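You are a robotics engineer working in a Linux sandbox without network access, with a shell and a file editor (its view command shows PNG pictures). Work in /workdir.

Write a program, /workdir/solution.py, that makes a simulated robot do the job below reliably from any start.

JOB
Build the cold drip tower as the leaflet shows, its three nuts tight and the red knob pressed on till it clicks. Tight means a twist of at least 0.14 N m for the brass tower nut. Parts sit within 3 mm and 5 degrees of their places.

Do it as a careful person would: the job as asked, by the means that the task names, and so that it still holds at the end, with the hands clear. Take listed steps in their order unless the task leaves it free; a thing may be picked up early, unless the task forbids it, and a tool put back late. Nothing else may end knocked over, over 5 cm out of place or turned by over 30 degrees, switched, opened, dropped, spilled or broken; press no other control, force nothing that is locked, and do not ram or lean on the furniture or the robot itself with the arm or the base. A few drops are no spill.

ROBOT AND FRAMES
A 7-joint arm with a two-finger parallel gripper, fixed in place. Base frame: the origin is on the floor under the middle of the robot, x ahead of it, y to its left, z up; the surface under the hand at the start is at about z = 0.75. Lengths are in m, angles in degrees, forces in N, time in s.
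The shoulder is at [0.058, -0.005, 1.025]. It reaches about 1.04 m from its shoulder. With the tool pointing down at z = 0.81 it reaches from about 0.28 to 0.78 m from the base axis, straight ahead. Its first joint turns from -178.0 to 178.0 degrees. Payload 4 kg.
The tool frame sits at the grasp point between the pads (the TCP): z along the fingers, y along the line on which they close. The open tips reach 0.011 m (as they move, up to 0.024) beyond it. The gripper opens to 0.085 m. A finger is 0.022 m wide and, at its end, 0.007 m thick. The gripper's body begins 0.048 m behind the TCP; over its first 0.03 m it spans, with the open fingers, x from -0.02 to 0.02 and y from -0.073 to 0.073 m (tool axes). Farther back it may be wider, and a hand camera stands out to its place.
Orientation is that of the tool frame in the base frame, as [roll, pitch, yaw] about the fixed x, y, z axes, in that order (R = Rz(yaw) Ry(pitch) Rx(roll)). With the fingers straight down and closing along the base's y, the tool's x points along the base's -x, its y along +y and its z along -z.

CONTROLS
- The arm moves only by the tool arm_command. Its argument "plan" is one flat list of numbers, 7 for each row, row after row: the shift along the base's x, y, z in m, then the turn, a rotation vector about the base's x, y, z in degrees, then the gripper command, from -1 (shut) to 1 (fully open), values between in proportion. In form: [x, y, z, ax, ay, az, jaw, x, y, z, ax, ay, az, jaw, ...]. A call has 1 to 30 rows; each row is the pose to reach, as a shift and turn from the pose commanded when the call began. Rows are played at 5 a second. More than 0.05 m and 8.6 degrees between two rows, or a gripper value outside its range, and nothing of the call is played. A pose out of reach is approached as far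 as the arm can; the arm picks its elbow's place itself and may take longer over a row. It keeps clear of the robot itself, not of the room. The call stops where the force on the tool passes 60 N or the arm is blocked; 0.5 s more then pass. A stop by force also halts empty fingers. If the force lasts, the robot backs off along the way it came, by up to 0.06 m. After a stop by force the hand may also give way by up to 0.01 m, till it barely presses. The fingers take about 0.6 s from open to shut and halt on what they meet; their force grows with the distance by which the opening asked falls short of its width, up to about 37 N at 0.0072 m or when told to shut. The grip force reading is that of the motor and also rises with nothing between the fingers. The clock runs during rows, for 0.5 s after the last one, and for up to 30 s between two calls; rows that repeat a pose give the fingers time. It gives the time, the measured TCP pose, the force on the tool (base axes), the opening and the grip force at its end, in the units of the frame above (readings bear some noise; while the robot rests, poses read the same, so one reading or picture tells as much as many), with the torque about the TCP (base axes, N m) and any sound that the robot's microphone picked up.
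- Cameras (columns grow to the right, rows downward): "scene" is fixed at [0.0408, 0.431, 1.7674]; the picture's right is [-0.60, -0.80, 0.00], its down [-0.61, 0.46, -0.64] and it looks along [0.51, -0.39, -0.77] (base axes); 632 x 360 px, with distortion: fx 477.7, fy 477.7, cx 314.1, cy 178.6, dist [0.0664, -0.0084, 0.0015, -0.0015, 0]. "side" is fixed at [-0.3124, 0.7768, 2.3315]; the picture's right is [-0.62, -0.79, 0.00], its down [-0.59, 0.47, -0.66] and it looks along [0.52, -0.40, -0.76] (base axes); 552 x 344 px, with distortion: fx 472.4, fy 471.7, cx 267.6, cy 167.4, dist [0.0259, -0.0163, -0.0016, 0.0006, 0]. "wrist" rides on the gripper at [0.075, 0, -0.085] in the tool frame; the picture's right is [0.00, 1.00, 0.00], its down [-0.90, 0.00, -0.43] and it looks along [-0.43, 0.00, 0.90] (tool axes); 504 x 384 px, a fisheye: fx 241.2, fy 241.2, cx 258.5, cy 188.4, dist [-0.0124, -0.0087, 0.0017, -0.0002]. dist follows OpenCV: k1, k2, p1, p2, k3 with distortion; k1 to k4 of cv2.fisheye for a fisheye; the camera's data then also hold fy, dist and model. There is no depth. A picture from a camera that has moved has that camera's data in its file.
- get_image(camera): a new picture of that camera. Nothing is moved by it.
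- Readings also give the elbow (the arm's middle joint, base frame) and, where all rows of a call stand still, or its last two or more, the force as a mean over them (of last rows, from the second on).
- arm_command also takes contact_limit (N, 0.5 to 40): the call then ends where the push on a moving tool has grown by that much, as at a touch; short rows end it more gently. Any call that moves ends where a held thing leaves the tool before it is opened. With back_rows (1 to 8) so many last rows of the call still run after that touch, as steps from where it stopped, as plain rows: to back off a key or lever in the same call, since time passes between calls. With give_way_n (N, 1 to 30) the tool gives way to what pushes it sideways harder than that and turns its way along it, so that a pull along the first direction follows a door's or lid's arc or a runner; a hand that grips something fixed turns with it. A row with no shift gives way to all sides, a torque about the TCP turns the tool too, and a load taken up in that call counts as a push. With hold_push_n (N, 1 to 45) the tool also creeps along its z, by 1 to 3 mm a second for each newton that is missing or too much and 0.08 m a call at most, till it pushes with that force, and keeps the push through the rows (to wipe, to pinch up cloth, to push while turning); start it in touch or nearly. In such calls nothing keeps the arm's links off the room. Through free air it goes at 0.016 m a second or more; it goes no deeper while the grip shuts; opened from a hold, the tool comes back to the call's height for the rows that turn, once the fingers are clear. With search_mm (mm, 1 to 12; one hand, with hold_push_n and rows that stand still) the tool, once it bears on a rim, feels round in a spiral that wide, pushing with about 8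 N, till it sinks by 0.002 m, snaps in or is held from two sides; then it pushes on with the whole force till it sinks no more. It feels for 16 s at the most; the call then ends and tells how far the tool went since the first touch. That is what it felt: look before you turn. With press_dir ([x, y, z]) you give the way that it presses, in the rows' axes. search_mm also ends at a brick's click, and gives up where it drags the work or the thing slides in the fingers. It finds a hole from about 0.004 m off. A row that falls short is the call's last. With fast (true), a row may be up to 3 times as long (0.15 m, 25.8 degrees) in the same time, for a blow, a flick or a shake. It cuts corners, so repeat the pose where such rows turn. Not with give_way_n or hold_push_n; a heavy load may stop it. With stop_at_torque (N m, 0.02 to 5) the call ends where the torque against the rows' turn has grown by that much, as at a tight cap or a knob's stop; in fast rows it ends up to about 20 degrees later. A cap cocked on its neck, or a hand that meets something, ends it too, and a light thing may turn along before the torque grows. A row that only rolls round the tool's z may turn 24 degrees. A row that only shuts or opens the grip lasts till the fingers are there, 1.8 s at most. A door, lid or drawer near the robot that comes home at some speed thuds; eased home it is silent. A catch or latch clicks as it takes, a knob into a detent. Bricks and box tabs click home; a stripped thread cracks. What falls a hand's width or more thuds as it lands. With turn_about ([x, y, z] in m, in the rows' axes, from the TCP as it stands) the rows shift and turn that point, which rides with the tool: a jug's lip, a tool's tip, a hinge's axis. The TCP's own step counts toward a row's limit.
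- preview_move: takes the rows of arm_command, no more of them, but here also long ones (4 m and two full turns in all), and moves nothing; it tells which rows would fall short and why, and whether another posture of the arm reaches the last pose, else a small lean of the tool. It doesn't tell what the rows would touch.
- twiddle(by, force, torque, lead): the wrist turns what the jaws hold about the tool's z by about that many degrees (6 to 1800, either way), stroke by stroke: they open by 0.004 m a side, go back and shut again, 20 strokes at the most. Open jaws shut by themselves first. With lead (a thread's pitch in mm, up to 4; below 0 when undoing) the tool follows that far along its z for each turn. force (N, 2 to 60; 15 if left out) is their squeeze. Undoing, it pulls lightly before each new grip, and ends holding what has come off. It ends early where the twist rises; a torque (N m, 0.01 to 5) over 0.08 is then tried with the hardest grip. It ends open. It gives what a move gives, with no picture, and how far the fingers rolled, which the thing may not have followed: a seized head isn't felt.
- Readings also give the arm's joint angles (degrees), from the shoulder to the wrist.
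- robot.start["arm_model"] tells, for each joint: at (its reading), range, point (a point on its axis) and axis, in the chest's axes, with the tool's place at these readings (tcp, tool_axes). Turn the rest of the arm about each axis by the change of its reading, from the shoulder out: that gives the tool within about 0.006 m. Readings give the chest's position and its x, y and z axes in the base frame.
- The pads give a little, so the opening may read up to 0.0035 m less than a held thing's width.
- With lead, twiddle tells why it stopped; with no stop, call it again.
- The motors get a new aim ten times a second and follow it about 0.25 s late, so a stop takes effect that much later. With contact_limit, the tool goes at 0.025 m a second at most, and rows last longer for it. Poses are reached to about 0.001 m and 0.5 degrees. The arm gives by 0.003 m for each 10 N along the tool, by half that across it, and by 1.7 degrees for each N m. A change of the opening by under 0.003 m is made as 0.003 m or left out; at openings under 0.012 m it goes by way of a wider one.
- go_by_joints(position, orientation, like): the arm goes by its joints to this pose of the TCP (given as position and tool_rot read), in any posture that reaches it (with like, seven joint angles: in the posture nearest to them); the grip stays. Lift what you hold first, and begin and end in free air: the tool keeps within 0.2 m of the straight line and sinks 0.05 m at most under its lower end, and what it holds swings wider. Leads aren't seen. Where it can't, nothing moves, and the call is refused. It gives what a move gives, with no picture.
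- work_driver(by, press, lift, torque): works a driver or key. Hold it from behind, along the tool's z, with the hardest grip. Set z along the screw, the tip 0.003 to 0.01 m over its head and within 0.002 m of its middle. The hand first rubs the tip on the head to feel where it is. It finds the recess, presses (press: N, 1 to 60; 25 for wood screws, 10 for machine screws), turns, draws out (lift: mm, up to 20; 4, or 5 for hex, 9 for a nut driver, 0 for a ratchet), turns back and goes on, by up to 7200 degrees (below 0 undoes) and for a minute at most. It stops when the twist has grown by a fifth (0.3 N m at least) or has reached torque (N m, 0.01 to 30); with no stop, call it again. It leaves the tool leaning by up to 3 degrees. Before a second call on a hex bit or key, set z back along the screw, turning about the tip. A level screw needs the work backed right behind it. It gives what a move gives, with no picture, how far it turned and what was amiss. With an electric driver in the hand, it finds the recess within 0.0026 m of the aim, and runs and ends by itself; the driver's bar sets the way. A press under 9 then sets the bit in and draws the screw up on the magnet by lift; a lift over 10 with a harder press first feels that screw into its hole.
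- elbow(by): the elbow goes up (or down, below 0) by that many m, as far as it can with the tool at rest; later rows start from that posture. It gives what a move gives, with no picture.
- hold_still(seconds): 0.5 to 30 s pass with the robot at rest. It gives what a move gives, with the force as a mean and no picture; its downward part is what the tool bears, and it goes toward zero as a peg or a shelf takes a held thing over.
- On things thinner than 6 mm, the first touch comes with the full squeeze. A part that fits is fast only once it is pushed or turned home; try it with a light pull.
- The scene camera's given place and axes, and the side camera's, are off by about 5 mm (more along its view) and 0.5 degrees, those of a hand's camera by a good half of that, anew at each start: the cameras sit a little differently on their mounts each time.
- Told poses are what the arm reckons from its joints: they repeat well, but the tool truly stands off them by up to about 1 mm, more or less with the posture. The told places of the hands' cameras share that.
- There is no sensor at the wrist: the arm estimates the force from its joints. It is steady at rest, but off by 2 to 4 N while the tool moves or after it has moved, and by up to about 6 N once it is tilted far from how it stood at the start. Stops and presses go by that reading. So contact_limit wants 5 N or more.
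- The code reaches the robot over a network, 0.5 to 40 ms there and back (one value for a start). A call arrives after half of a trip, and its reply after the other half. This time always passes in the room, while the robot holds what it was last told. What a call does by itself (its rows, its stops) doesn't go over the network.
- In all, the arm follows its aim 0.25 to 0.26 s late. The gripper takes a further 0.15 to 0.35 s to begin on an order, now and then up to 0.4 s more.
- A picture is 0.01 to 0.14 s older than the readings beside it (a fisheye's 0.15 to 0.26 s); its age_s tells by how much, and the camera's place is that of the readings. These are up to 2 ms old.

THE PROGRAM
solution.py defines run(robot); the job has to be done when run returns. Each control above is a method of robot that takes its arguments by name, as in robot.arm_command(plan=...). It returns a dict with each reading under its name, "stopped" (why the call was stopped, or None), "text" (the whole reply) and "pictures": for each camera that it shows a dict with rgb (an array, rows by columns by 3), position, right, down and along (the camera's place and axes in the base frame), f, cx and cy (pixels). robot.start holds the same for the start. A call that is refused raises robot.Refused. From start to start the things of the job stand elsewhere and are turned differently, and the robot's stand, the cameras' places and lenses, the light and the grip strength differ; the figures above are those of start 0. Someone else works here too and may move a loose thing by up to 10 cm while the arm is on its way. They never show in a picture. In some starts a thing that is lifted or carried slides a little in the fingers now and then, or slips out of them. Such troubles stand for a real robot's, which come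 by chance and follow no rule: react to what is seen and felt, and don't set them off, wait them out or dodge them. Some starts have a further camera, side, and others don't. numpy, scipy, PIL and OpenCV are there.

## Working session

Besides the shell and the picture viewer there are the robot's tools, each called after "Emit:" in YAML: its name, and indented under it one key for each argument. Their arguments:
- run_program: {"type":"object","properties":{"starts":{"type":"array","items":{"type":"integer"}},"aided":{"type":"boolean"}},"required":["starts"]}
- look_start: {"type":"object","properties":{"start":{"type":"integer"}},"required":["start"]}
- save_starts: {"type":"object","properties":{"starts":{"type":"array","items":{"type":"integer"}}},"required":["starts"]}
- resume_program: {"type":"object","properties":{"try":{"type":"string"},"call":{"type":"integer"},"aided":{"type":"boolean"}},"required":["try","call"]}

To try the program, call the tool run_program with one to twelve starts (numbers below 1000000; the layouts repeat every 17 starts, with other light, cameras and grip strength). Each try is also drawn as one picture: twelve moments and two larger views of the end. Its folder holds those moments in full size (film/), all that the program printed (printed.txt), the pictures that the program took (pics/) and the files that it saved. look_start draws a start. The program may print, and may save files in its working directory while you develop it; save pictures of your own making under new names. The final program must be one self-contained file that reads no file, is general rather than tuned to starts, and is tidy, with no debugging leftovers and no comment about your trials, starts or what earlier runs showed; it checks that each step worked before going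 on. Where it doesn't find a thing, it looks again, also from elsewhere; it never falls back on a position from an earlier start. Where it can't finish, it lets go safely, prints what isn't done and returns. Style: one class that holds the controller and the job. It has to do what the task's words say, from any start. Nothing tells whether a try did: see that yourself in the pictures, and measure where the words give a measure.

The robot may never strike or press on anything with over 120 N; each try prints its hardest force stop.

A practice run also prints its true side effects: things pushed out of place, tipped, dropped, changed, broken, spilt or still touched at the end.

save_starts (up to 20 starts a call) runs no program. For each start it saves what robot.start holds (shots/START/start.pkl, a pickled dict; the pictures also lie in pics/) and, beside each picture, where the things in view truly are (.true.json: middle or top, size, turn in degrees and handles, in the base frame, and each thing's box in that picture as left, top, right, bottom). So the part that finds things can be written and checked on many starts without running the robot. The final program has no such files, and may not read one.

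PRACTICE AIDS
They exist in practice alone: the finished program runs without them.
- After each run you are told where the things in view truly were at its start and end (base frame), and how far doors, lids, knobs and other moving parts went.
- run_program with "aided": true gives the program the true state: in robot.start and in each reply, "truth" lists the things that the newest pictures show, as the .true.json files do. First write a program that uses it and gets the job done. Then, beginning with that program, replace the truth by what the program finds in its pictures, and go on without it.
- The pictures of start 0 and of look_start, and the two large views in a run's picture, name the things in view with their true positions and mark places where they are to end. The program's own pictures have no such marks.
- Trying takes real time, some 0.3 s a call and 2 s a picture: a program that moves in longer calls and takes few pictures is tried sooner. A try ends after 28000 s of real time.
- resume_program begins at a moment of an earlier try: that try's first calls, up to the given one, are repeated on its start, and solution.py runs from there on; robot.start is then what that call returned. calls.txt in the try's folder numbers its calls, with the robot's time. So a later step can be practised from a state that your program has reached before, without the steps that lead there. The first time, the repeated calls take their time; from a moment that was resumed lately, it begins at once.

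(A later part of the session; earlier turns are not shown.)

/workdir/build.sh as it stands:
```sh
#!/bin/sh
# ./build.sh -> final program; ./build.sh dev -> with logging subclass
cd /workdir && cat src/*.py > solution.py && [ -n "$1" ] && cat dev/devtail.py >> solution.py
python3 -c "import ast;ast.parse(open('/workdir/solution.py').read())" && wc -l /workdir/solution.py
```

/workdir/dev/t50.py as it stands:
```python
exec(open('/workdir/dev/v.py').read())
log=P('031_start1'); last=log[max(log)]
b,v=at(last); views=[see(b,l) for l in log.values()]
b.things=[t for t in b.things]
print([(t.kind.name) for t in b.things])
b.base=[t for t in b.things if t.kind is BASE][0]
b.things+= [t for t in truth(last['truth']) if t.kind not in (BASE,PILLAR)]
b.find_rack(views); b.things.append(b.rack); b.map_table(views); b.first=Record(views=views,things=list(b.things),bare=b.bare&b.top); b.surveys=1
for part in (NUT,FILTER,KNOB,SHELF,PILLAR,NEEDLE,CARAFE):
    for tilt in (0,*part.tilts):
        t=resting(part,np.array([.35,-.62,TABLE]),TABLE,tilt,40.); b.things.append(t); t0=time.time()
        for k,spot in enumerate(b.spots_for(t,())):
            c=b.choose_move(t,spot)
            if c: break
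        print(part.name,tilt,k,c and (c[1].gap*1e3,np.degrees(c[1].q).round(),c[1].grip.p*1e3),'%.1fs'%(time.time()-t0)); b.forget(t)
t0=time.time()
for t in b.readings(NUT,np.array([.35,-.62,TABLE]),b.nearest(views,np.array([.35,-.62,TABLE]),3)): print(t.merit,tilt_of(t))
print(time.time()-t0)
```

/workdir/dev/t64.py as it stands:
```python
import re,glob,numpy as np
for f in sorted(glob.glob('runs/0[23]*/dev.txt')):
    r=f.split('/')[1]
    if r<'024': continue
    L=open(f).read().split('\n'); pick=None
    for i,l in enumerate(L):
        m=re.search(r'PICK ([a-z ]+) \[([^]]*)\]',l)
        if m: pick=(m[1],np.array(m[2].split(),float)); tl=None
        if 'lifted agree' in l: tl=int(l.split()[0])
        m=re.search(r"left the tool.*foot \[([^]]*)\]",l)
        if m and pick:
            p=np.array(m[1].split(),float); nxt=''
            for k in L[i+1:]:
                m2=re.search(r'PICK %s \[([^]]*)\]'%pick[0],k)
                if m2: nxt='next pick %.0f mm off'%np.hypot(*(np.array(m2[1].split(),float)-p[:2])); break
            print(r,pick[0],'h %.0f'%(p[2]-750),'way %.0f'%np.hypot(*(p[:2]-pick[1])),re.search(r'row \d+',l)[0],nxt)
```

```bash
cd /workdir && sed -n '1,27p;399,416p' runs/041_start64/dev.txt | cut -c1-330; grep -B4 -A3 MISHAP runs/041_start54/dev.txt | cut -c1-200; python3 dev/t64.py | tail -40 | cut -c1-160
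```

```text
   0 SURVEY from #1
  35       by joints True [ 68.   6.  51.   1.  22.  -4. -24.]
  36    #7 confirm base 1 agree 0.65 moved [ 0.3 -0.5] 0.1 TRUE-EST [ 0.2 -1.2  0. ] tilt 0 yaw -0.1
  36    #7 confirm base 1 agree 0.69 moved [-0.3 -0.3] 0.1 TRUE-EST [ 0.5 -1.   0. ] tilt 0 yaw -0.2
  76       by joints True [-31.  -5. -48.  -2.  28.  -5. -26.]
  89    mount [-1.8 -0.5 -5.3 -1.6  2.6  1.8] base 0.427 pill 0.70 pill 0.69 pill 0.69 pill 0.69 pill 0.67 pill 0.65 need 0.43 shel 0.89 shel 0.88 dish 0.95 funn 0.92 lid 0.81 ambe 0.73 cara 0.64 blue 0.51 nut 0.79 nut 0.76 nut 0.70 knob 0.67 filt 0.60
  89 PICK carafe [ 730.4 -118.3] lean -5 gap 12.0 [ -12.   60.    0.   42.   -5.   76. -112.] real 143 call 76
 137    #18 confirm carafe 1 agree 0.81 moved [ 0.7 -0.6] -0.0 TRUE-EST [-0.  -1.2  0. ] tilt 0
 142    #19 confirm carafe 1 agree 0.72 moved [-0.2 -0.2] -0.0 TRUE-EST [ 0.1 -1.   0. ] tilt 0
 147       > stopped in row 3: the held thing left the tool foot [ 731.4 -118.8  810.1] F [-0.8  0.1 -0.3] w52.6
 147 MISHAP stopped in row 3: the held thing left the tool; the commanded pose is now the measured one
 150 SURVEY from #21
 178    #27 confirm base 1 agree 0.77 moved [0.  0.1] 0.1 TRUE-EST [ 0.2 -1.4  0. ] tilt 0 yaw 0.3
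 178    #27 confirm base 1 agree 0.77 moved [-0.1  0. ] 0.0 TRUE-EST [ 0.2 -1.4  0. ] tilt 0 yaw 0.3
 203    FALLEN ('carafe', array([ 731., -119.,  810.])) from #34
 203       changed [ 780. -172.] [ 756. -102.] [700. -66.] [ 252. -512.] [ 732. -154.]
 203    mount [-1.8 -0.5 -5.3 -1.6  2.6  1.8] base 0.427 pill 0.71 pill 0.70 pill 0.69 pill 0.64 pill 0.63 pill 0.60 need 0.44 shel 0.89 shel 0.86 dish 0.95 funn 0.91 lid 0.78 ambe 0.74 cara 0.64 blue 0.47 nut 0.75 nut 0.73 knob 0.68 filt 0.61 nut 0.56
 203 PICK carafe [ 734.3 -123.2] lean -5 gap 12.0 [ -9.  59.  -0.  44.   3.  73. 149.] real 253 call 151
 243    #34 confirm carafe 1 agree 0.77 moved [ 0.7 -0.7] -0.0 TRUE-EST [-0.  -1.1  0. ] tilt 0
 248    #35 confirm carafe 1 agree 0.63 moved [-0.   0.4] -0.0 TRUE-EST [ 0.  -1.5  0. ] tilt 0
 254       > stopped in row 3: the held thing left the tool foot [ 735.3 -123.5  809.2] F [-2.1  1.1  0.2] w11.9
 254 MISHAP stopped in row 3: the held thing left the tool; the commanded pose is now the measured one
 257 SURVEY from #37
 289       by joints True [ 87.  17.  52.   1.  45. -18. -49.]
 296    #43 confirm base 1 agree 0.75 moved [-0.2 -0.2] 0.0 TRUE-EST [ 0.3 -1.2  0. ] tilt 0 yaw 0.4
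 296    #43 confirm base 1 agree 0.75 moved [-0. -0.] -0.0 TRUE-EST [ 0.3 -1.2  0. ] tilt 0 yaw 0.4
 319    FALLEN ('carafe', array([ 735., -123.,  809.])) from #50
1753 MISHAP no knob is to be had
1756 SURVEY from #216
1786       by joints True [ 70.   7.  52.   1.  24.  -4. -26.]
1787    #222 confirm base 20 agree 0.52 moved [-0.5  0.4] -0.1 TRUE-EST [-0.2 -0.8  0. ] tilt 0 yaw -0.1
1816    FALLEN None from #230
1816       changed [ 750. -332.] [ 722. -374.] [ 694. -314.] [ 606. -266.] [ 626. -220.]
1816    mount [-1.8 -0.5 -5.3 -1.6  2.6  1.8] base 0.427 knob 0.66
1816 PICK knob [ 613.5 -131.6] lean 0 gap 12.0 [-14.  48.  -0.  77.   0.  55.  -2.] real 1955 call 1238
1835       by joints True [-17.  -3. -33.  -1.  29.  -5. -20.]
1837    #230 confirm knob 1 agree 0.82 moved [-1.  -0.7] -0.0 
1841    #231 confirm knob 1 agree 0.79 moved [0.  0.2] -0.0 
1845       gripped  traced 21 grip-plan [-0.5  0.3  0.3]
1846       #233 lifted agree 0.64 
1852    #234 sight agree 0.63 needle agree 0.29 moved [-0.  0.] off base [ 0.  -0.3] TRUE-EST [ 1.9 -0.5  0. ] tilt 0
1852       in hand agree 0.32>0.36 moved [-0.1  0.   0.2] turn(tool) [-0.  0.  0.] w19.1 
1854       down to [-0.3 -0.2 14.3]
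1857       down to [ 0.3 -0.1 -0.4]
1857    sink True off [ 0.3 -0.1 -0.4] F [1.1 0.7 5. ]
 220    #28 confirm base 2 agree 0.77 moved [0.1 0.1] 0.1 TRUE-EST [0.2 1.1 0. ] tilt 0 yaw 0.3
 220    #28 confirm carafe 1 agree 0.79 moved [ 0.1 -0. ] -0.0 TRUE-EST [1.1 1.1 0. ] tilt 0
 220 PICK funnel [ 220.  -337.2] lean -5 gap 12.0 [-65.  31.  -0. 114.   0.  40.  -0.] real 237 call 139
 227    #29 confirm funnel 1 agree 0.14 moved [-4.4 -1.6] 0.0 TRUE-EST [ 40.4 -80.1  -0.5] tilt 0
 227 MISHAP the funnel is not where it was seen
 229 SURVEY from #30
 251    #36 confirm base 2 agree 0.66 moved [-0.1  0.5] 0.1 TRUE-EST [0.3 0.6 0. ] tilt 0 yaw 0.2
 251    #36 confirm base 2 agree 0.66 moved [-0.1  0.1] -0.0 TRUE-EST [0.3 0.6 0. ] tilt 0 yaw 0.3
024_start46 shelf h 161 way 3 row 4 next pick 18 mm off
026_start40 shelf h 137 way 193 row 4 next pick 268 mm off
026_start41 pillar h 288 way 122 row 15 next pick 65 mm off
026_start63 nut h 43 way 1 row 2 next pick 75 mm off
026_start63 shelf h 42 way 2 row 2 next pick 4 mm off
027_start38 shelf h 160 way 2 row 4 next pick 12 mm off
027_start38 amber glass h 52 way 1 row 2 next pick 89 mm off
028_start37 nut h 261 way 549 row 6 
029_start45 nut h 301 way 91 row 14 next pick 711 mm off
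029_start45 nut h 44 way 2 row 2 
029_start45 needle h 55 way 3 row 2 
030_start58 nut h 44 way 1 row 2 next pick 566 mm off
030_start62 nut h 146 way 0 row 4 next pick 110 mm off
030_start62 nut h 143 way 75 row 4 next pick 110 mm off
030_start62 nut h 159 way 43 row 5 next pick 123 mm off
030_start62 nut h 43 way 3 row 2 next pick 6 mm off
030_start64 filter h 284 way 392 row 8 
032_start1 nut h 44 way 3 row 2 next pick 357 mm off
032_start2 nut h 402 way 93 row 12 next pick 296 mm off
032_start2 filter h 227 way 135 row 3 
036_start13 nut h 240 way 1 row 6 next pick 104 mm off
036_start13 nut h 222 way 142 row 9 
036_start14 filter h 180 way 16 row 6 next pick 24 mm off
036_start14 filter h 49 way 24 row 16 next pick 28 mm off
036_start14 lid h 179 way 1 row 5 next pick 7 mm off
036_start2 needle h 68 way 1 row 2 next pick 57 mm off
037_start70 nut h 177 way 2 row 5 next pick 2 mm off
037_start70 needle h 68 way 1 row 2 next pick 14 mm off
039_start64 filter h 266 way 484 row 9 next pick 727 mm off
```

```bash
cd /workdir && ./build.sh && awk 'length>120' solution.py; cp -r src old/src_041; python3 - <<'E'
import ast,re,collections
s=open('solution.py').read(); t=ast.parse(s)
names=collections.Counter(re.findall(r'[A-Za-z_][A-Za-z_0-9]*',s))
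defs=[n.name for n in ast.walk(t) if isinstance(n,(ast.FunctionDef,ast.ClassDef))]
defs+=[x.id for n in t.body if isinstance(n,ast.Assign) for x in ast.walk(n) if isinstance(x,ast.Name) and isinstance(x.ctx,ast.Store)]
print('unused',[d for d in defs if names[d]<2]); print('classes',[n.name for n in ast.walk(t) if isinstance(n,ast.ClassDef)])
for f in ast.walk(t):
    if isinstance(f,ast.FunctionDef):
        st={x.id for x in ast.walk(f) if isinstance(x,ast.Name) and isinstance(x.ctx,ast.Store)}; ld={x.id for x in ast.walk(f) if isinstance(x,ast.Name) and isinstance(x.ctx,ast.Load)}
        if st-ld-{'_'}: print(f.name,st-ld)
E
grep -n "print(\|open(\|truth\|trial\|debug" solution.py | cut -c1-140; sed -n 1,94p src/05_picture.py
```

```text
1785 /workdir/solution.py
unused ['__init__']
classes ['TowerBuilder']
789:        n, trials = len(freedom), np.vstack([np.zeros(6), freedom / 100])
794:                poses = group[0].p + trials[:, :3], turn(trials[:, 3:])
1159:        """The same thing fitted at any height and slant, by ever finer trials of chance about its middle."""
1776:                print("Mishap:", mishap)
1781:        print("Not done: " + "; ".join(self.faults) if self.faults else "The tower is built.")

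def axes_of(picture):
    return Rotation.from_matrix(np.array([picture[key] for key in ("right", "down", "along")]).T).as_matrix()


def remounted(view, mount):
    """The same view from a camera that is shifted and turned by this much, in its own axes."""
    return Record(**{**vars(view), "eye": view.eye + view.R @ mount[:3], "R": view.R @ turn(mount[3:])})


def project(view, points):
    x, y, z = np.moveaxis((points - view.eye) @ view.R, -1, 0)
    off_axis = np.hypot(x, y) + 1e-12
    angle = np.minimum(np.arctan2(off_axis, z), 1.5)
    scale = angle * np.polyval([*view.dist[::-1], 1], angle ** 2) / off_axis
    return np.stack([x * scale, y * scale], -1) * view.f + view.centre


def lookup(image, pixels, method=cv2.INTER_LINEAR):
    """Values of an image at a two-dimensional array of pixel places; zero outside it."""
    return cv2.remap(image, pixels.astype(np.float32), None, method)


def edge_field(image, clear):
    """Cosine and sine of twice the edge normal's angle, fading to zero where there is no edge."""
    dx, dy = cv2.Scharr(image, -1, 1, 0) / 32, cv2.Scharr(image, -1, 0, 1) / 32
    xx, yy, xy = (dx * dx).sum(2), (dy * dy).sum(2), (dx * dy).sum(2)
    grain = np.median((xx + yy)[clear]) if clear.any() else 0
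    return np.dstack([xx - yy, 2 * xy]) * (clear / (xx + yy + 4 * grain + 3))[..., None].astype(np.float32)


def nearest_edges(view, pixels, normals, reach):
    """How far along its normal each pixel is from a marked edge, and whether there is one in reach."""
    steps = np.arange(-reach - 1.25, reach + 1.3, 0.25)
    profile = lookup(view.image, pixels[:, None] + steps[:, None] * normals[:, None], cv2.INTER_CUBIC)
    slope = np.linalg.norm(profile[:, 6:] - profile[:, :-6], axis=2)
    before, here, after, steps = slope[:, :-2], slope[:, 1:-1], slope[:, 2:], steps[4:-4]
    merit = np.where((here >= before) & (here > after), np.sqrt(here) * np.exp(-(steps / reach) ** 2), 0)
    best = np.arange(len(pixels)), merit.argmax(1)
    fraction = (before - after)[best] / np.minimum(before - 2 * here + after, -1e-6)[best] / 2
    return steps[best[1]] + 0.25 * fraction, np.where(merit[best] > 0, np.clip(here[best] / 12 - 0.4, 0, 1), 0)


def trace(view, outline, p, R):
    """For a stack of poses: an outline's points, their pixels and normals, and which face the camera."""
    points, along, facing = (outline[:, i:i + 3] @ np.swapaxes(R, 1, 2) for i in (0, 3, 6))
    points, girth = points + p[:, None], outline[:, 9:]
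    side = np.cross(along, view.eye - points)
    ratio = np.minimum(np.abs(girth) / np.linalg.norm(side, axis=2, keepdims=True), 1)
    points = points + np.abs(girth) * ratio * np.cross(unit(side), along) + girth * np.sqrt(1 - ratio ** 2) * unit(side)
    pixels = project(view, points)
    normals = unit(project(view, points + 0.1 * MM * along) - pixels)[..., ::-1] * [1, -1]
    return points, pixels, normals, ((facing * unit(view.eye - points)).sum(2) > -0.02) & (ratio[..., 0] < 0.6)


def circle(radius, z, centre=(0, 0), angles=None, solid=False):
    """Outline rows (point, tangent, facing, girth) of a level circle; sizes in mm.

    A circle low on a solid part shows only on the side that faces the camera."""
    if angles is None:
        angles = np.linspace(0, 360, int(np.clip(2.4 * radius, 14, 60)), endpoint=False)
    out = level(np.asarray(angles, float))
    return np.hstack([(radius * out + (*centre, z)) * MM, np.cross(UP, out), out * solid, 0 * out[:, :1]])


def border(corners, z, solid=False):
    """Outline rows along the sides of a level polygon whose corners run anticlockwise; sizes in mm."""
    corners = np.array([(*corner, z) for corner in corners]) * MM
    return np.array([(*point, *unit(end - start), *np.cross(unit(end - start), UP) * solid, 0)
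                     for start, end in zip(corners, np.roll(corners, -1, 0))
                     for point in np.linspace(start, end, int(span(end - start) / 0.003))[2:-2]])


def wall(radius, low, high, centre=(0, 0), spacing=6):
    """Outline rows of the two flanks of an upright cylinder; sizes in mm."""
    heights = np.linspace(low, high, int((high - low) / spacing) + 2)
    return np.array([(*centre, z, *UP / MM, 0, 0, 0, girth) for z in heights for girth in (-radius, radius)]) * MM


def faced(outline, way):
    """An outline that shows only from a part's top (1) or foot (-1), or from that side as well."""
    return outline + np.r_[np.zeros(6), way * UP, 0]


def drum(radius, low, high):
    """The outline of a cylinder as it shows from any side: its flanks, lower rim and upper rim; sizes in mm."""
    flanks = wall(radius, low + 1, high - 1, spacing=np.clip((high - low) / 25, 1.2, 3))
    return [flanks, faced(circle(radius, low, solid=True), -1), faced(circle(radius, high, solid=True), 1)]


def turned(outline, R):
    return np.hstack([outline[:, i:i + 3] @ R.T for i in (0, 3, 6)] + [outline[:, 9:]])
```

```bash
cd /workdir && sed -i 's/\btrials\b of chance/random steps/; s/\btrials\b/probes/g' src/*.py && ./build.sh && grep -n "probes\|random steps" solution.py && rm -r old/src_041 && cp -r src old/src_041 && python3 dev/t50.py | tail -4
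```

```text
1785 /workdir/solution.py
789:        n, probes = len(freedom), np.vstack([np.zeros(6), freedom / 100])
794:                poses = group[0].p + probes[:, :3], turn(probes[:, 3:])
1159:        """The same thing fitted at any height and slant, by ever finer random steps about its middle."""
-0.09071996480321654 0.0
-0.10687490753793427 50.99999999999999
0.16308081691444265 180.0
0.9182379245758057
```

Emit:
run_program:
  starts: [106,107,108,109,110,111,112,113,114,115,116,117]

```text
start 106: the program ran to its end; ended at 1698 s after 751 calls; force stops 0; side effects: none; picture: runs/042_start106/film.png
truly, at the start (base frame, m): tower base middle [0.486, -0.415, 0.877], turned 48.0 degrees; wooden pillar middle [0.653, -0.155, 0.81], turned -152.0 degrees; wooden pillar middle [0.677, -0.201, 0.81], turned -152.0 degrees; wooden pillar middle [0.609, -0.179, 0.81], turned -152.0 degrees; ring shelf middle [0.664, 0.041, 0.756], turned -68.0 degrees; wooden pillar middle [0.633, -0.225, 0.81], turned -152.0 degrees; wooden pillar middle [0.565, -0.203, 0.81], turned -152.0 degrees; wooden pillar middle [0.59, -0.249, 0.81], turned -152.0 degrees; ring shelf middle [0.456, -0.099, 0.756], turned 81.0 degrees; banded carafe middle [0.248, -0.558, 0.785], turned -149.0 degrees; carafe funnel middle [0.22, -0.434, 0.758], turned 140.0 degrees; amber grounds glass middle [0.162, -0.612, 0.781], turned 35.0 degrees; steel filter middle [0.333, -0.48, 0.777], turned 61.0 degrees; spreader dish middle [0.218, -0.705, 0.757], turned 0.0 degrees; blue water glass middle [0.015, -0.639, 0.789], turned -21.0 degrees; valve needle middle [0.535, -0.249, 0.812], turned -152.0 degrees
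truly, at the end (base frame, m): tower base middle [0.486, -0.415, 0.877], turned 48.0 degrees; wooden pillar middle [0.44, -0.373, 0.816], turned 151.0 degrees; wooden pillar middle [0.44, -0.374, 0.928], turned -178.0 degrees; wooden pillar middle [0.546, -0.396, 0.816], turned 162.0 degrees; ring shelf middle [0.502, -0.41, 0.984], turned -72.0 degrees; wooden pillar middle [0.545, -0.395, 0.928], turned -173.0 degrees; wooden pillar middle [0.474, -0.476, 0.816], turned -148.0 degrees; wooden pillar middle [0.474, -0.475, 0.928], turned -178.0 degrees; ring shelf middle [0.475, -0.405, 0.872], turned 48.0 degrees; banded carafe middle [0.486, -0.415, 0.801], turned -121.0 degrees; carafe funnel middle [0.486, -0.414, 0.837], turned 169.0 degrees; amber grounds glass middle [0.486, -0.415, 0.895], turned 18.0 degrees; steel filter middle [0.486, -0.414, 0.895], turned 78.0 degrees; spreader dish middle [0.486, -0.414, 0.93], turned 28.0 degrees; blue water glass middle [0.486, -0.415, 1.009], turned 28.0 degrees; valve needle middle [0.486, -0.415, 1.024], turned -169.0 degrees
The tower is built.

start 107: the program ran to its end; ended at 1776 s after 812 calls; force stops 0; side effects: none; picture: runs/042_start107/film.png
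truly, at the start (base frame, m): tower base middle [0.414, -0.426, 0.877], turned 52.0 degrees; wooden pillar middle [0.54, -0.136, 0.81], turned -129.0 degrees; wooden pillar middle [0.58, -0.169, 0.81], turned -129.0 degrees; wooden pillar middle [0.508, -0.175, 0.81], turned -129.0 degrees; ring shelf middle [0.733, -0.22, 0.756], turned -42.0 degrees; wooden pillar middle [0.549, -0.207, 0.81], turned -129.0 degrees; wooden pillar middle [0.477, -0.213, 0.81], turned -129.0 degrees; wooden pillar middle [0.517, -0.246, 0.81], turned -129.0 degrees; ring shelf middle [0.659, -0.419, 0.756], turned -133.0 degrees; banded carafe middle [0.266, -0.485, 0.785], turned 23.0 degrees; carafe funnel middle [0.204, -0.742, 0.758], turned 161.0 degrees; amber grounds glass middle [0.195, -0.616, 0.781], turned 6.0 degrees; steel filter middle [0.048, -0.533, 0.777], turned -138.0 degrees; spreader dish middle [0.342, -0.614, 0.757], turned -4.0 degrees; blue water glass middle [0.111, -0.848, 0.789], turned 102.0 degrees; valve needle middle [0.467, -0.267, 0.812], turned -129.0 degrees
truly, at the end (base frame, m): tower base middle [0.414, -0.426, 0.877], turned 52.0 degrees; wooden pillar middle [0.405, -0.487, 0.816], turned -102.0 degrees; wooden pillar middle [0.365, -0.387, 0.816], turned -110.0 degrees; wooden pillar middle [0.472, -0.402, 0.816], turned -151.0 degrees; ring shelf middle [0.429, -0.421, 0.872], turned -68.0 degrees; wooden pillar middle [0.472, -0.402, 0.928], turned -155.0 degrees; wooden pillar middle [0.366, -0.388, 0.928], turned -156.0 degrees; wooden pillar middle [0.405, -0.487, 0.928], turned -164.0 degrees; ring shelf middle [0.412, -0.441, 0.984], turned 172.0 degrees; banded carafe middle [0.415, -0.426, 0.801], turned 47.0 degrees;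 carafe funnel middle [0.416, -0.427, 0.837], turned -157.0 degrees; amber grounds glass middle [0.415, -0.426, 0.895], turned -7.0 degrees; steel filter middle [0.415, -0.426, 0.895], turned -86.0 degrees; spreader dish middle [0.414, -0.426, 0.93], turned 8.0 degrees; blue water glass middle [0.414, -0.425, 1.009], turned 130.0 degrees; valve needle middle [0.415, -0.425, 1.024], turned -146.0 degrees
The tower is built.

start 108: the program ran to its end; ended at 1788 s after 768 calls; force stops 0; side effects: none; picture: runs/042_start108/film.png
truly, at the start (base frame, m): tower base middle [0.605, -0.11, 0.877], turned -90.0 degrees; wooden pillar middle [0.506, 0.208, 0.81], turned -103.0 degrees; wooden pillar middle [0.557, 0.196, 0.81], turned -103.0 degrees; wooden pillar middle [0.495, 0.159, 0.81], turned -103.0 degrees; ring shelf middle [0.809, 0.176, 0.756], turned 26.0 degrees; wooden pillar middle [0.545, 0.148, 0.81], turned -103.0 degrees; wooden pillar middle [0.483, 0.111, 0.81], turned -103.0 degrees; wooden pillar middle [0.534, 0.099, 0.81], turned -103.0 degrees; ring shelf middle [0.78, -0.059, 0.756], turned 3.0 degrees; banded carafe middle [0.647, -0.26, 0.785], turned -26.0 degrees; carafe funnel middle [0.437, -0.176, 0.758], turned -37.0 degrees; amber grounds glass middle [0.726, -0.561, 0.781], turned 53.0 degrees; steel filter middle [0.673, -0.389, 0.777], turned -91.0 degrees; spreader dish middle [0.563, -0.376, 0.757], turned 160.0 degrees; blue water glass middle [0.599, -0.602, 0.789], turned 100.0 degrees; valve needle middle [0.498, 0.058, 0.812], turned -103.0 degrees
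truly, at the end (base frame, m): tower base middle [0.606, -0.111, 0.877], turned -89.0 degrees; wooden pillar middle [0.668, -0.11, 0.816], turned -162.0 degrees; wooden pillar middle [0.573, -0.058, 0.928], turned -126.0 degrees; wooden pillar middle [0.575, -0.165, 0.816], turned -71.0 degrees; ring shelf middle [0.598, -0.098, 0.984], turned 31.0 degrees; wooden pillar middle [0.575, -0.166, 0.928], turned -132.0 degrees; wooden pillar middle [0.574, -0.058, 0.816], turned -56.0 degrees; wooden pillar middle [0.667, -0.11, 0.928], turned -122.0 degrees; ring shelf middle [0.621, -0.111, 0.872], turned -89.0 degrees; banded carafe middle [0.607, -0.111, 0.801], turned -59.0 degrees; carafe funnel middle [0.607, -0.11, 0.837], turned -72.0 degrees; amber grounds glass middle [0.605, -0.111, 0.895], turned 89.0 degrees; steel filter middle [0.605, -0.112, 0.895], turned -115.0 degrees; spreader dish middle [0.606, -0.112, 0.93], turned -174.0 degrees; blue water glass middle [0.606, -0.111, 1.009], turned 137.0 degrees; wooden lid middle [0.606, -0.111, 1.05], turned -159.0 degrees
The tower is built.

start 109: the program ran to its end; ended at 1936 s after 860 calls; force stops 0; side effects: none; picture: runs/042_start109/film.png
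truly, at the start (base frame, m): tower base middle [0.609, -0.391, 0.877], turned -42.0 degrees; wooden pillar middle [0.529, -0.09, 0.81], turned -157.0 degrees; wooden pillar middle [0.55, -0.138, 0.81], turned -157.0 degrees; wooden pillar middle [0.483, -0.11, 0.81], turned -157.0 degrees; ring shelf middle [0.607, -0.004, 0.756], turned -35.0 degrees; wooden pillar middle [0.504, -0.158, 0.81], turned -157.0 degrees; wooden pillar middle [0.437, -0.129, 0.81], turned -157.0 degrees; wooden pillar middle [0.457, -0.177, 0.81], turned -157.0 degrees; ring shelf middle [0.757, -0.223, 0.756], turned -116.0 degrees; banded carafe middle [0.343, -0.389, 0.785], turned 117.0 degrees; carafe funnel middle [0.153, -0.613, 0.758], turned -10.0 degrees; amber grounds glass middle [0.029, -0.549, 0.781], turned 117.0 degrees; steel filter middle [0.289, -0.503, 0.777], turned -89.0 degrees; spreader dish middle [0.147, -0.408, 0.757], turned -104.0 degrees; blue water glass middle [0.076, -0.723, 0.789], turned -135.0 degrees; valve needle middle [0.403, -0.172, 0.812], turned -157.0 degrees
truly, at the end (base frame, m): tower base middle [0.509, -0.346, 0.877], turned -56.0 degrees; wooden pillar middle [0.454, -0.319, 0.816], turned -128.0 degrees; wooden pillar middle [0.454, -0.319, 0.928], turned 133.0 degrees; wooden pillar middle [0.561, -0.312, 0.816], turned -174.0 degrees; ring shelf middle [0.522, -0.338, 0.872], turned -56.0 degrees; wooden pillar middle [0.514, -0.408, 0.928], turned 137.0 degrees; wooden pillar middle [0.514, -0.408, 0.816], turned -103.0 degrees; wooden pillar middle [0.561, -0.311, 0.928], turned 152.0 degrees; ring shelf middle [0.511, -0.362, 0.984], turned -176.0 degrees; banded carafe middle [0.51, -0.345, 0.801], turned 151.0 degrees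; carafe funnel middle [0.51, -0.346, 0.837], turned 50.0 degrees; amber grounds glass middle [0.51, -0.347, 0.895], turned 85.0 degrees; steel filter middle [0.509, -0.346, 0.895], turned -93.0 degrees; spreader dish middle [0.509, -0.347, 0.93], turned -105.0 degrees; blue water glass middle [0.51, -0.347, 1.009], turned -122.0 degrees; valve needle middle [0.511, -0.347, 1.024], turned 148.0 degrees
Mishap: the shelf is not where it was seen
The tower is built.

start 110: the program ran to its end; ended at 1900 s after 856 calls; force stops 0; side effects: none; picture: runs/042_start110/film.png
truly, at the start (base frame, m): tower base middle [0.597, -0.026, 0.877], turned -84.0 degrees; wooden pillar middle [0.562, 0.275, 0.81], turned -98.0 degrees; wooden pillar middle [0.614, 0.268, 0.81], turned -98.0 degrees; wooden pillar middle [0.556, 0.226, 0.81], turned -98.0 degrees; ring shelf middle [0.413, 0.264, 0.756], turned 87.0 degrees; wooden pillar middle [0.607, 0.219, 0.81], turned -98.0 degrees; wooden pillar middle [0.549, 0.176, 0.81], turned -98.0 degrees; wooden pillar middle [0.601, 0.169, 0.81], turned -98.0 degrees; ring shelf middle [0.836, 0.227, 0.756], turned -138.0 degrees; banded carafe middle [0.428, -0.016, 0.785], turned 106.0 degrees; carafe funnel middle [0.587, -0.293, 0.758], turned 178.0 degrees; amber grounds glass middle [0.35, -0.319, 0.781], turned 64.0 degrees; steel filter middle [0.47, -0.162, 0.777], turned 177.0 degrees; spreader dish middle [0.561, -0.452, 0.757], turned -3.0 degrees; blue water glass middle [0.715, -0.212, 0.789], turned 13.0 degrees; valve needle middle [0.568, 0.125, 0.812], turned -98.0 degrees
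truly, at the end (base frame, m): tower base middle [0.596, -0.026, 0.877], turned -84.0 degrees; wooden pillar middle [0.56, 0.024, 0.816], turned -95.0 degrees; wooden pillar middle [0.56, 0.024, 0.928], turned -115.0 degrees; wooden pillar middle [0.571, -0.083, 0.816], turned -101.0 degrees; ring shelf middle [0.588, -0.014, 0.872], turned 36.0 degrees; wooden pillar middle [0.57, -0.083, 0.928], turned -123.0 degrees; wooden pillar middle [0.658, -0.02, 0.816], turned -173.0 degrees; wooden pillar middle [0.658, -0.02, 0.928], turned -112.0 degrees; ring shelf middle [0.59, -0.04, 0.984], turned 156.0 degrees; banded carafe middle [0.596, -0.027, 0.801], turned 51.0 degrees; carafe funnel middle [0.597, -0.027, 0.837], turned 154.0 degrees; amber grounds glass middle [0.597, -0.026, 0.895], turned 114.0 degrees; steel filter middle [0.597, -0.027, 0.895], turned -158.0 degrees; spreader dish middle [0.597, -0.026, 0.93], turned 33.0 degrees; blue water glass middle [0.598, -0.026, 1.009], turned -30.0 degrees; valve needle middle [0.598, -0.026, 1.024], turned -163.0 degrees
Mishap: the nut is not between the fingers
The tower is built.

start 111: the program ran to its end; ended at 1841 s after 820 calls; force stops 0; side effects: none; picture: runs/042_start111/film.png
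truly, at the start (base frame, m): tower base middle [0.615, -0.117, 0.877], turned -81.0 degrees; wooden pillar middle [0.571, 0.222, 0.81], turned -91.0 degrees; wooden pillar middle [0.623, 0.221, 0.81], turned -91.0 degrees; wooden pillar middle [0.57, 0.172, 0.81], turned -91.0 degrees; ring shelf middle [0.401, 0.213, 0.756], turned -36.0 degrees; wooden pillar middle [0.622, 0.171, 0.81], turned -91.0 degrees; wooden pillar middle [0.569, 0.122, 0.81], turned -91.0 degrees; wooden pillar middle [0.621, 0.121, 0.81], turned -91.0 degrees; ring shelf middle [0.819, 0.058, 0.756], turned 163.0 degrees; banded carafe middle [0.8, -0.13, 0.785], turned -118.0 degrees; carafe funnel middle [0.54, -0.556, 0.758], turned -100.0 degrees; amber grounds glass middle [0.552, -0.305, 0.781], turned 41.0 degrees; steel filter middle [0.495, -0.453, 0.777], turned -174.0 degrees; spreader dish middle [0.561, -0.662, 0.757], turned 122.0 degrees; blue water glass middle [0.674, -0.527, 0.789], turned 174.0 degrees; valve needle middle [0.594, 0.074, 0.812], turned -91.0 degrees
truly, at the end (base frame, m): tower base middle [0.614, -0.116, 0.877], turned -81.0 degrees; wooden pillar middle [0.576, -0.067, 0.816], turned -145.0 degrees; wooden pillar middle [0.676, -0.107, 0.928], turned -168.0 degrees; wooden pillar middle [0.593, -0.174, 0.816], turned -103.0 degrees; ring shelf middle [0.63, -0.114, 0.872], turned -81.0 degrees; wooden pillar middle [0.592, -0.174, 0.928], turned -179.0 degrees; wooden pillar middle [0.676, -0.107, 0.816], turned 176.0 degrees; wooden pillar middle [0.576, -0.068, 0.928], turned -163.0 degrees; ring shelf middle [0.609, -0.131, 0.984], turned 159.0 degrees; banded carafe middle [0.614, -0.117, 0.801], turned 44.0 degrees; carafe funnel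 middle [0.615, -0.117, 0.837], turned 86.0 degrees; amber grounds glass middle [0.616, -0.117, 0.895], turned 80.0 degrees; steel filter middle [0.616, -0.118, 0.895], turned -124.0 degrees; spreader dish middle [0.615, -0.117, 0.93], turned 129.0 degrees; blue water glass middle [0.615, -0.117, 1.009], turned 168.0 degrees; valve needle middle [0.616, -0.116, 1.024], turned -152.0 degrees
Mishap: the dish is not where it was seen
The tower is built.

start 112: the program ran to its end; ended at 2137 s after 999 calls; force stops 0; side effects: none; picture: runs/042_start112/film.png
truly, at the start (base frame, m): tower base middle [0.484, -0.436, 0.877], turned -128.0 degrees; wooden pillar middle [0.608, -0.149, 0.81], turned -157.0 degrees; wooden pillar middle [0.628, -0.197, 0.81], turned -157.0 degrees; wooden pillar middle [0.561, -0.168, 0.81], turned -157.0 degrees; ring shelf middle [0.697, -0.055, 0.756], turned 34.0 degrees; wooden pillar middle [0.582, -0.216, 0.81], turned -157.0 degrees; wooden pillar middle [0.515, -0.188, 0.81], turned -157.0 degrees; wooden pillar middle [0.535, -0.236, 0.81], turned -157.0 degrees; ring shelf middle [0.802, -0.331, 0.756], turned 0.0 degrees; banded carafe middle [0.319, -0.492, 0.785], turned -124.0 degrees; carafe funnel middle [0.164, -0.629, 0.758], turned 166.0 degrees; amber grounds glass middle [0.326, -0.708, 0.781], turned -104.0 degrees; steel filter middle [0.339, -0.602, 0.777], turned -121.0 degrees; spreader dish middle [0.027, -0.639, 0.757], turned 107.0 degrees; blue water glass middle [0.232, -0.767, 0.789], turned 167.0 degrees; valve needle middle [0.481, -0.23, 0.812], turned -157.0 degrees
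truly, at the end (base frame, m): tower base middle [0.48, -0.391, 0.877], turned -114.0 degrees; wooden pillar middle [0.474, -0.329, 0.816], turned -157.0 degrees; wooden pillar middle [0.474, -0.328, 0.928], turned -128.0 degrees; wooden pillar middle [0.429, -0.426, 0.816], turned -152.0 degrees; ring shelf middle [0.494, -0.397, 0.872], turned -114.0 degrees; wooden pillar middle [0.429, -0.426, 0.928], turned -155.0 degrees; wooden pillar middle [0.536, -0.416, 0.816], turned 151.0 degrees; wooden pillar middle [0.537, -0.416, 0.928], turned -152.0 degrees; ring shelf middle [0.479, -0.375, 0.984], turned 6.0 degrees; banded carafe middle [0.481, -0.392, 0.801], turned -154.0 degrees; carafe funnel middle [0.481, -0.393, 0.837], turned 170.0 degrees; amber grounds glass middle [0.48, -0.39, 0.895], turned -63.0 degrees; steel filter middle [0.481, -0.39, 0.895], turned -36.0 degrees; spreader dish middle [0.485, -0.39, 0.932], turned -126.0 degrees; blue water glass middle [0.481, -0.391, 1.009], turned -137.0 degrees; wooden lid middle [0.481, -0.391, 1.05], turned -99.0 degrees
Mishap: stopped in row 4: the held thing left the tool; the commanded pose is now the measured one
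Mishap: the filter is not where it was seen
The tower is built.

start 113: the program did not end by itself; ended at 80 s after 73 calls; force stops 0; side effects: none; picture: runs/042_start113/film.png
truly, at the start (base frame, m): tower base middle [0.344, -0.308, 0.877], turned -131.0 degrees; wooden pillar middle [0.504, -0.111, 0.81], turned -101.0 degrees; wooden pillar middle [0.555, -0.121, 0.81], turned -101.0 degrees; wooden pillar middle [0.495, -0.16, 0.81], turned -101.0 degrees; ring shelf middle [0.779, -0.122, 0.756], turned 89.0 degrees; wooden pillar middle [0.546, -0.17, 0.81], turned -101.0 degrees; wooden pillar middle [0.485, -0.209, 0.81], turned -101.0 degrees; wooden pillar middle [0.536, -0.219, 0.81], turned -101.0 degrees; ring shelf middle [0.685, -0.375, 0.756], turned 161.0 degrees; banded carafe middle [0.249, -0.43, 0.785], turned 29.0 degrees; carafe funnel middle [0.079, -0.395, 0.758], turned -70.0 degrees; amber grounds glass middle [0.31, -0.527, 0.781], turned -135.0 degrees; steel filter middle [0.203, -0.848, 0.777], turned -178.0 degrees; spreader dish middle [0.409, -0.571, 0.757], turned -98.0 degrees; blue water glass middle [-0.003, -0.476, 0.789], turned -164.0 degrees; valve needle middle [0.502, -0.261, 0.812], turned -101.0 degrees
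truly, at the end (base frame, m): tower base middle [0.344, -0.308, 0.877], turned -131.0 degrees; wooden pillar middle [0.504, -0.111, 0.81], turned -101.0 degrees; wooden pillar middle [0.555, -0.121, 0.81], turned -101.0 degrees; wooden pillar middle [0.495, -0.16, 0.81], turned -101.0 degrees; ring shelf middle [0.779, -0.122, 0.756], turned 89.0 degrees; wooden pillar middle [0.546, -0.17, 0.81], turned -101.0 degrees; wooden pillar middle [0.485, -0.209, 0.81], turned -101.0 degrees; wooden pillar middle [0.536, -0.219, 0.81], turned -101.0 degrees; ring shelf middle [0.685, -0.375, 0.756], turned 161.0 degrees; banded carafe middle [0.249, -0.43, 0.785], turned 29.0 degrees; carafe funnel middle [0.079, -0.395, 0.758], turned -70.0 degrees; amber grounds glass middle [0.31, -0.527, 0.781], turned -135.0 degrees; steel filter middle [0.203, -0.848, 0.777], turned -178.0 degrees; spreader dish middle [0.409, -0.571, 0.757], turned -98.0 degrees; blue water glass middle [-0.003, -0.476, 0.789], turned -164.0 degrees; valve needle middle [0.502, -0.261, 0.812], turned -101.0 degrees

start 114: the program did not end by itself; ended at 92 s after 76 calls; force stops 0; side effects: none; picture: runs/042_start114/film.png
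truly, at the start (base frame, m): tower base middle [0.647, -0.388, 0.877], turned 50.0 degrees; wooden pillar middle [0.608, -0.171, 0.81], turned -138.0 degrees; wooden pillar middle [0.643, -0.21, 0.81], turned -138.0 degrees; wooden pillar middle [0.571, -0.205, 0.81], turned -138.0 degrees; ring shelf middle [0.476, -0.034, 0.756], turned 45.0 degrees; wooden pillar middle [0.605, -0.243, 0.81], turned -138.0 degrees; wooden pillar middle [0.533, -0.238, 0.81], turned -138.0 degrees; wooden pillar middle [0.568, -0.277, 0.81], turned -138.0 degrees; ring shelf middle [0.776, -0.108, 0.756], turned -14.0 degrees; banded carafe middle [0.357, -0.505, 0.785], turned 86.0 degrees; carafe funnel middle [0.342, -0.3, 0.758], turned 44.0 degrees; amber grounds glass middle [0.118, -0.357, 0.781], turned 130.0 degrees; steel filter middle [0.288, -0.574, 0.777], turned -110.0 degrees; spreader dish middle [0.128, -0.549, 0.757], turned -50.0 degrees; blue water glass middle [0.209, -0.764, 0.789], turned -91.0 degrees; valve needle middle [0.515, -0.289, 0.812], turned -138.0 degrees
truly, at the end (base frame, m): tower base middle [0.647, -0.388, 0.877], turned 50.0 degrees; wooden pillar middle [0.608, -0.171, 0.81], turned -138.0 degrees; wooden pillar middle [0.643, -0.21, 0.81], turned -138.0 degrees; wooden pillar middle [0.571, -0.205, 0.81], turned -138.0 degrees; ring shelf middle [0.476, -0.034, 0.756], turned 45.0 degrees; wooden pillar middle [0.605, -0.243, 0.81], turned -138.0 degrees; wooden pillar middle [0.533, -0.238, 0.81], turned -138.0 degrees; wooden pillar middle [0.568, -0.277, 0.81], turned -138.0 degrees; ring shelf middle [0.776, -0.108, 0.756], turned -14.0 degrees; banded carafe middle [0.357, -0.505, 0.785], turned 86.0 degrees; carafe funnel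 middle [0.342, -0.3, 0.758], turned 44.0 degrees; amber grounds glass middle [0.118, -0.357, 0.781], turned 130.0 degrees; steel filter middle [0.288, -0.574, 0.777], turned -110.0 degrees; spreader dish middle [0.128, -0.549, 0.757], turned -50.0 degrees; blue water glass middle [0.209, -0.764, 0.789], turned -91.0 degrees; valve needle middle [0.515, -0.289, 0.812], turned -138.0 degrees

start 115: the program ran to its end; ended at 2541 s after 1266 calls; force stops 0; side effects: none; picture: runs/042_start115/film.png
truly, at the start (base frame, m): tower base middle [0.487, -0.002, 0.877], turned 0.0 degrees; wooden pillar middle [0.423, 0.268, 0.81], turned -78.0 degrees; wooden pillar middle [0.474, 0.279, 0.81], turned -78.0 degrees; wooden pillar middle [0.433, 0.219, 0.81], turned -78.0 degrees; ring shelf middle [0.398, 0.429, 0.756], turned -98.0 degrees; wooden pillar middle [0.484, 0.23, 0.81], turned -78.0 degrees; wooden pillar middle [0.443, 0.17, 0.81], turned -78.0 degrees; wooden pillar middle [0.494, 0.181, 0.81], turned -78.0 degrees; ring shelf middle [0.792, 0.229, 0.756], turned 21.0 degrees; banded carafe middle [0.731, -0.12, 0.785], turned -57.0 degrees; carafe funnel middle [0.564, -0.205, 0.758], turned -97.0 degrees; amber grounds glass middle [0.466, -0.27, 0.781], turned 125.0 degrees; steel filter middle [0.554, -0.483, 0.777], turned 108.0 degrees; spreader dish middle [0.573, -0.344, 0.757], turned 30.0 degrees; blue water glass middle [0.696, -0.427, 0.789], turned -74.0 degrees; valve needle middle [0.479, 0.129, 0.812], turned -78.0 degrees
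truly, at the end (base frame, m): tower base middle [0.488, -0.003, 0.877], turned -3.0 degrees; wooden pillar middle [0.539, -0.037, 0.816], turned -36.0 degrees; wooden pillar middle [0.431, -0.031, 0.816], turned -28.0 degrees; wooden pillar middle [0.491, 0.059, 0.816], turned -102.0 degrees; ring shelf middle [0.501, -0.011, 0.872], turned -123.0 degrees; wooden pillar middle [0.539, -0.036, 0.928], turned -159.0 degrees; wooden pillar middle [0.492, 0.059, 0.928], turned -153.0 degrees; wooden pillar middle [0.432, -0.03, 0.928], turned -163.0 degrees; ring shelf middle [0.489, 0.013, 0.984], turned -3.0 degrees; banded carafe middle [0.488, -0.002, 0.801], turned 103.0 degrees; carafe funnel middle [0.489, -0.002, 0.837], turned -50.0 degrees; amber grounds glass middle [0.489, -0.003, 0.895], turned 87.0 degrees; steel filter middle [0.488, -0.003, 0.895], turned 135.0 degrees; spreader dish middle [0.488, -0.004, 0.93], turned -15.0 degrees; blue water glass middle [0.487, -0.002, 1.009], turned -33.0 degrees; valve needle middle [0.488, -0.002, 1.024], turned -130.0 degrees
Mishap: the pillar does not go into its place
Mishap: stopped in row 7: the held thing left the tool; the commanded pose is now the measured one
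Mishap: stopped in row 2: the held thing left the tool; the commanded pose is now the measured one
The tower is built.

start 116: the program ran to its end; ended at 1668 s after 726 calls; force stops 0; side effects: none; picture: runs/042_start116/film.png
truly, at the start (base frame, m): tower base middle [0.474, -0.409, 0.877], turned -136.0 degrees; wooden pillar middle [0.635, -0.116, 0.81], turned -155.0 degrees; wooden pillar middle [0.657, -0.164, 0.81], turned -155.0 degrees; wooden pillar middle [0.59, -0.137, 0.81], turned -155.0 degrees; ring shelf middle [0.758, -0.004, 0.756], turned 148.0 degrees; wooden pillar middle [0.611, -0.184, 0.81], turned -155.0 degrees; wooden pillar middle [0.544, -0.158, 0.81], turned -155.0 degrees; wooden pillar middle [0.566, -0.205, 0.81], turned -155.0 degrees; ring shelf middle [0.825, -0.363, 0.756], turned -94.0 degrees; banded carafe middle [0.391, -0.229, 0.785], turned 154.0 degrees; carafe funnel middle [0.377, -0.531, 0.758], turned -155.0 degrees; amber grounds glass middle [0.32, -0.291, 0.781], turned -27.0 degrees; steel filter middle [0.188, -0.602, 0.777], turned 33.0 degrees; spreader dish middle [0.199, -0.429, 0.757], turned -47.0 degrees; blue water glass middle [0.283, -0.637, 0.789], turned -168.0 degrees; valve needle middle [0.511, -0.202, 0.812], turned -155.0 degrees
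truly, at the end (base frame, m): tower base middle [0.475, -0.409, 0.877], turned -136.0 degrees; wooden pillar middle [0.414, -0.425, 0.816], turned 138.0 degrees; wooden pillar middle [0.415, -0.424, 0.928], turned 169.0 degrees; wooden pillar middle [0.491, -0.349, 0.816], turned 153.0 degrees; ring shelf middle [0.487, -0.42, 0.872], turned -136.0 degrees; wooden pillar middle [0.492, -0.349, 0.928], turned -177.0 degrees; wooden pillar middle [0.519, -0.454, 0.816], turned -81.0 degrees; wooden pillar middle [0.518, -0.454, 0.928], turned 178.0 degrees; ring shelf middle [0.486, -0.42, 0.984], turned -136.0 degrees; banded carafe middle [0.476, -0.409, 0.801], turned -157.0 degrees; carafe funnel middle [0.476, -0.409, 0.837], turned -82.0 degrees; amber grounds glass middle [0.476, -0.409, 0.895], turned -21.0 degrees; steel filter middle [0.477, -0.408, 0.895], turned 68.0 degrees; spreader dish middle [0.477, -0.409, 0.93], turned -23.0 degrees; blue water glass middle [0.475, -0.409, 1.009], turned -144.0 degrees; valve needle middle [0.476, -0.409, 1.024], turned -177.0 degrees
The tower is built.

start 117: the program ran to its end; ended at 1864 s after 834 calls; force stops 0; side effects: none; picture: runs/042_start117/film.png
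truly, at the start (base frame, m): tower base middle [0.385, -0.47, 0.877], turned -135.0 degrees; wooden pillar middle [0.526, -0.213, 0.81], turned -150.0 degrees; wooden pillar middle [0.552, -0.258, 0.81], turned -150.0 degrees; wooden pillar middle [0.483, -0.238, 0.81], turned -150.0 degrees; ring shelf middle [0.543, -0.049, 0.756], turned 159.0 degrees; wooden pillar middle [0.509, -0.283, 0.81], turned -150.0 degrees; wooden pillar middle [0.439, -0.263, 0.81], turned -150.0 degrees; wooden pillar middle [0.465, -0.308, 0.81], turned -150.0 degrees; ring shelf middle [0.674, -0.504, 0.756], turned -29.0 degrees; banded carafe middle [0.224, -0.593, 0.785], turned -62.0 degrees; carafe funnel middle [0.313, -0.26, 0.758], turned -34.0 degrees; amber grounds glass middle [0.071, -0.47, 0.781], turned 137.0 degrees; steel filter middle [0.046, -0.593, 0.777], turned 26.0 degrees; spreader dish middle [0.026, -0.74, 0.757], turned -13.0 degrees; blue water glass middle [0.162, -0.694, 0.789], turned -55.0 degrees; valve needle middle [0.411, -0.309, 0.812], turned -150.0 degrees
truly, at the end (base frame, m): tower base middle [0.386, -0.47, 0.877], turned -135.0 degrees; wooden pillar middle [0.43, -0.514, 0.816], turned 153.0 degrees; wooden pillar middle [0.402, -0.41, 0.928], turned -164.0 degrees; wooden pillar middle [0.326, -0.486, 0.816], turned -120.0 degrees; ring shelf middle [0.371, -0.474, 0.872], turned 105.0 degrees; wooden pillar middle [0.326, -0.486, 0.928], turned -179.0 degrees; wooden pillar middle [0.402, -0.41, 0.816], turned -153.0 degrees; wooden pillar middle [0.43, -0.514, 0.928], turned -169.0 degrees; ring shelf middle [0.39, -0.455, 0.984], turned -15.0 degrees; banded carafe middle [0.385, -0.47, 0.801], turned -92.0 degrees; carafe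 funnel middle [0.385, -0.471, 0.837], turned -93.0 degrees; amber grounds glass middle [0.387, -0.47, 0.895], turned 177.0 degrees; steel filter middle [0.386, -0.469, 0.895], turned 66.0 degrees; spreader dish middle [0.386, -0.47, 0.93], turned -19.0 degrees; blue water glass middle [0.387, -0.47, 1.009], turned -75.0 degrees; wooden lid middle [0.387, -0.47, 1.05], turned 148.0 degrees
Mishap: stopped in row 9: the held thing left the tool; the commanded pose is now the measured one
The tower is built.
```

```bash
cd /workdir; for r in 113 114; do ls -la runs/042_start$r | head; cat runs/042_start$r/printed.txt; tail -3 runs/042_start$r/calls.txt | cut -c1-200; done; free -m; nproc; dmesg 2>/dev/null | tail -5; sed -n 70,80p runs/042_start116/calls.txt | cut -c1-120
```

```text
total 1576
drwxr-xr-x   4 agent agent    4096 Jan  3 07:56 .
drwxr-xr-x 132 agent agent    4096 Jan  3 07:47 ..
-rw-r--r--   1 agent agent    1504 Jan  1  1970 calls.txt
drwxr-xr-x   2 agent agent    4096 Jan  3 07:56 film
-rw-r--r--   1 agent agent 1492261 Jan  1  1970 film.png
drwxr-xr-x   2 agent agent    4096 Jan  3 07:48 pics
-rw-r--r--   1 agent agent       0 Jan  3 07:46 printed.txt
-rw-r--r--   1 agent agent   97518 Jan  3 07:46 solution.py
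71 79.9 s hold_still
72 80.0 s get_image
73 80.1 s get_image
total 1676
drwxr-xr-x   4 agent agent    4096 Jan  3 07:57 .
drwxr-xr-x 132 agent agent    4096 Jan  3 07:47 ..
-rw-r--r--   1 agent agent    1578 Jan  1  1970 calls.txt
drwxr-xr-x   2 agent agent    4096 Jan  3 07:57 film
-rw-r--r--   1 agent agent 1594637 Jan  1  1970 film.png
drwxr-xr-x   2 agent agent    4096 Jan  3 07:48 pics
-rw-r--r--   1 agent agent       0 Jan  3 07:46 printed.txt
-rw-r--r--   1 agent agent   97518 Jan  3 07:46 solution.py
74 91.5 s hold_still
75 91.5 s get_image
76 91.5 s get_image
               total        used        free      shared  buff/cache   available
Mem:            3984         356        3585          13         273        3628
Swap:              0           0           0
2
70 76.9 s arm_command
71 77.9 s hold_still
72 78.0 s get_image
73 78.0 s get_image
74 79.4 s arm_command
75 83.0 s arm_command
76 86.2 s arm_command
77 87.5 s arm_command
78 87.8 s get_image
79 89.3 s hold_still
80 89.8 s get_image
```

```bash
cd /workdir && cat dev/ends.py; python3 dev/ends.py 042_start106 042_start107 042_start108 042_start109 042_start110 042_start111 042_start112 042_start115 042_start116 042_start117
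```

```text
import sys
from PIL import Image, ImageDraw
runs=sys.argv[1:]
W=Image.new('RGB',(3*520,((len(runs)+2)//3)*400))
for i,r in enumerate(runs):
    im=Image.open('/workdir/runs/%s/film.png'%r).convert('RGB').crop((835,600,1095,800)).resize((520,400),Image.LANCZOS)
    ImageDraw.Draw(im).text((4,385),r,fill=(255,255,255)); W.paste(im,(i%3*520,i//3*400))
W.save('/workdir/tmp/ends.png')
```

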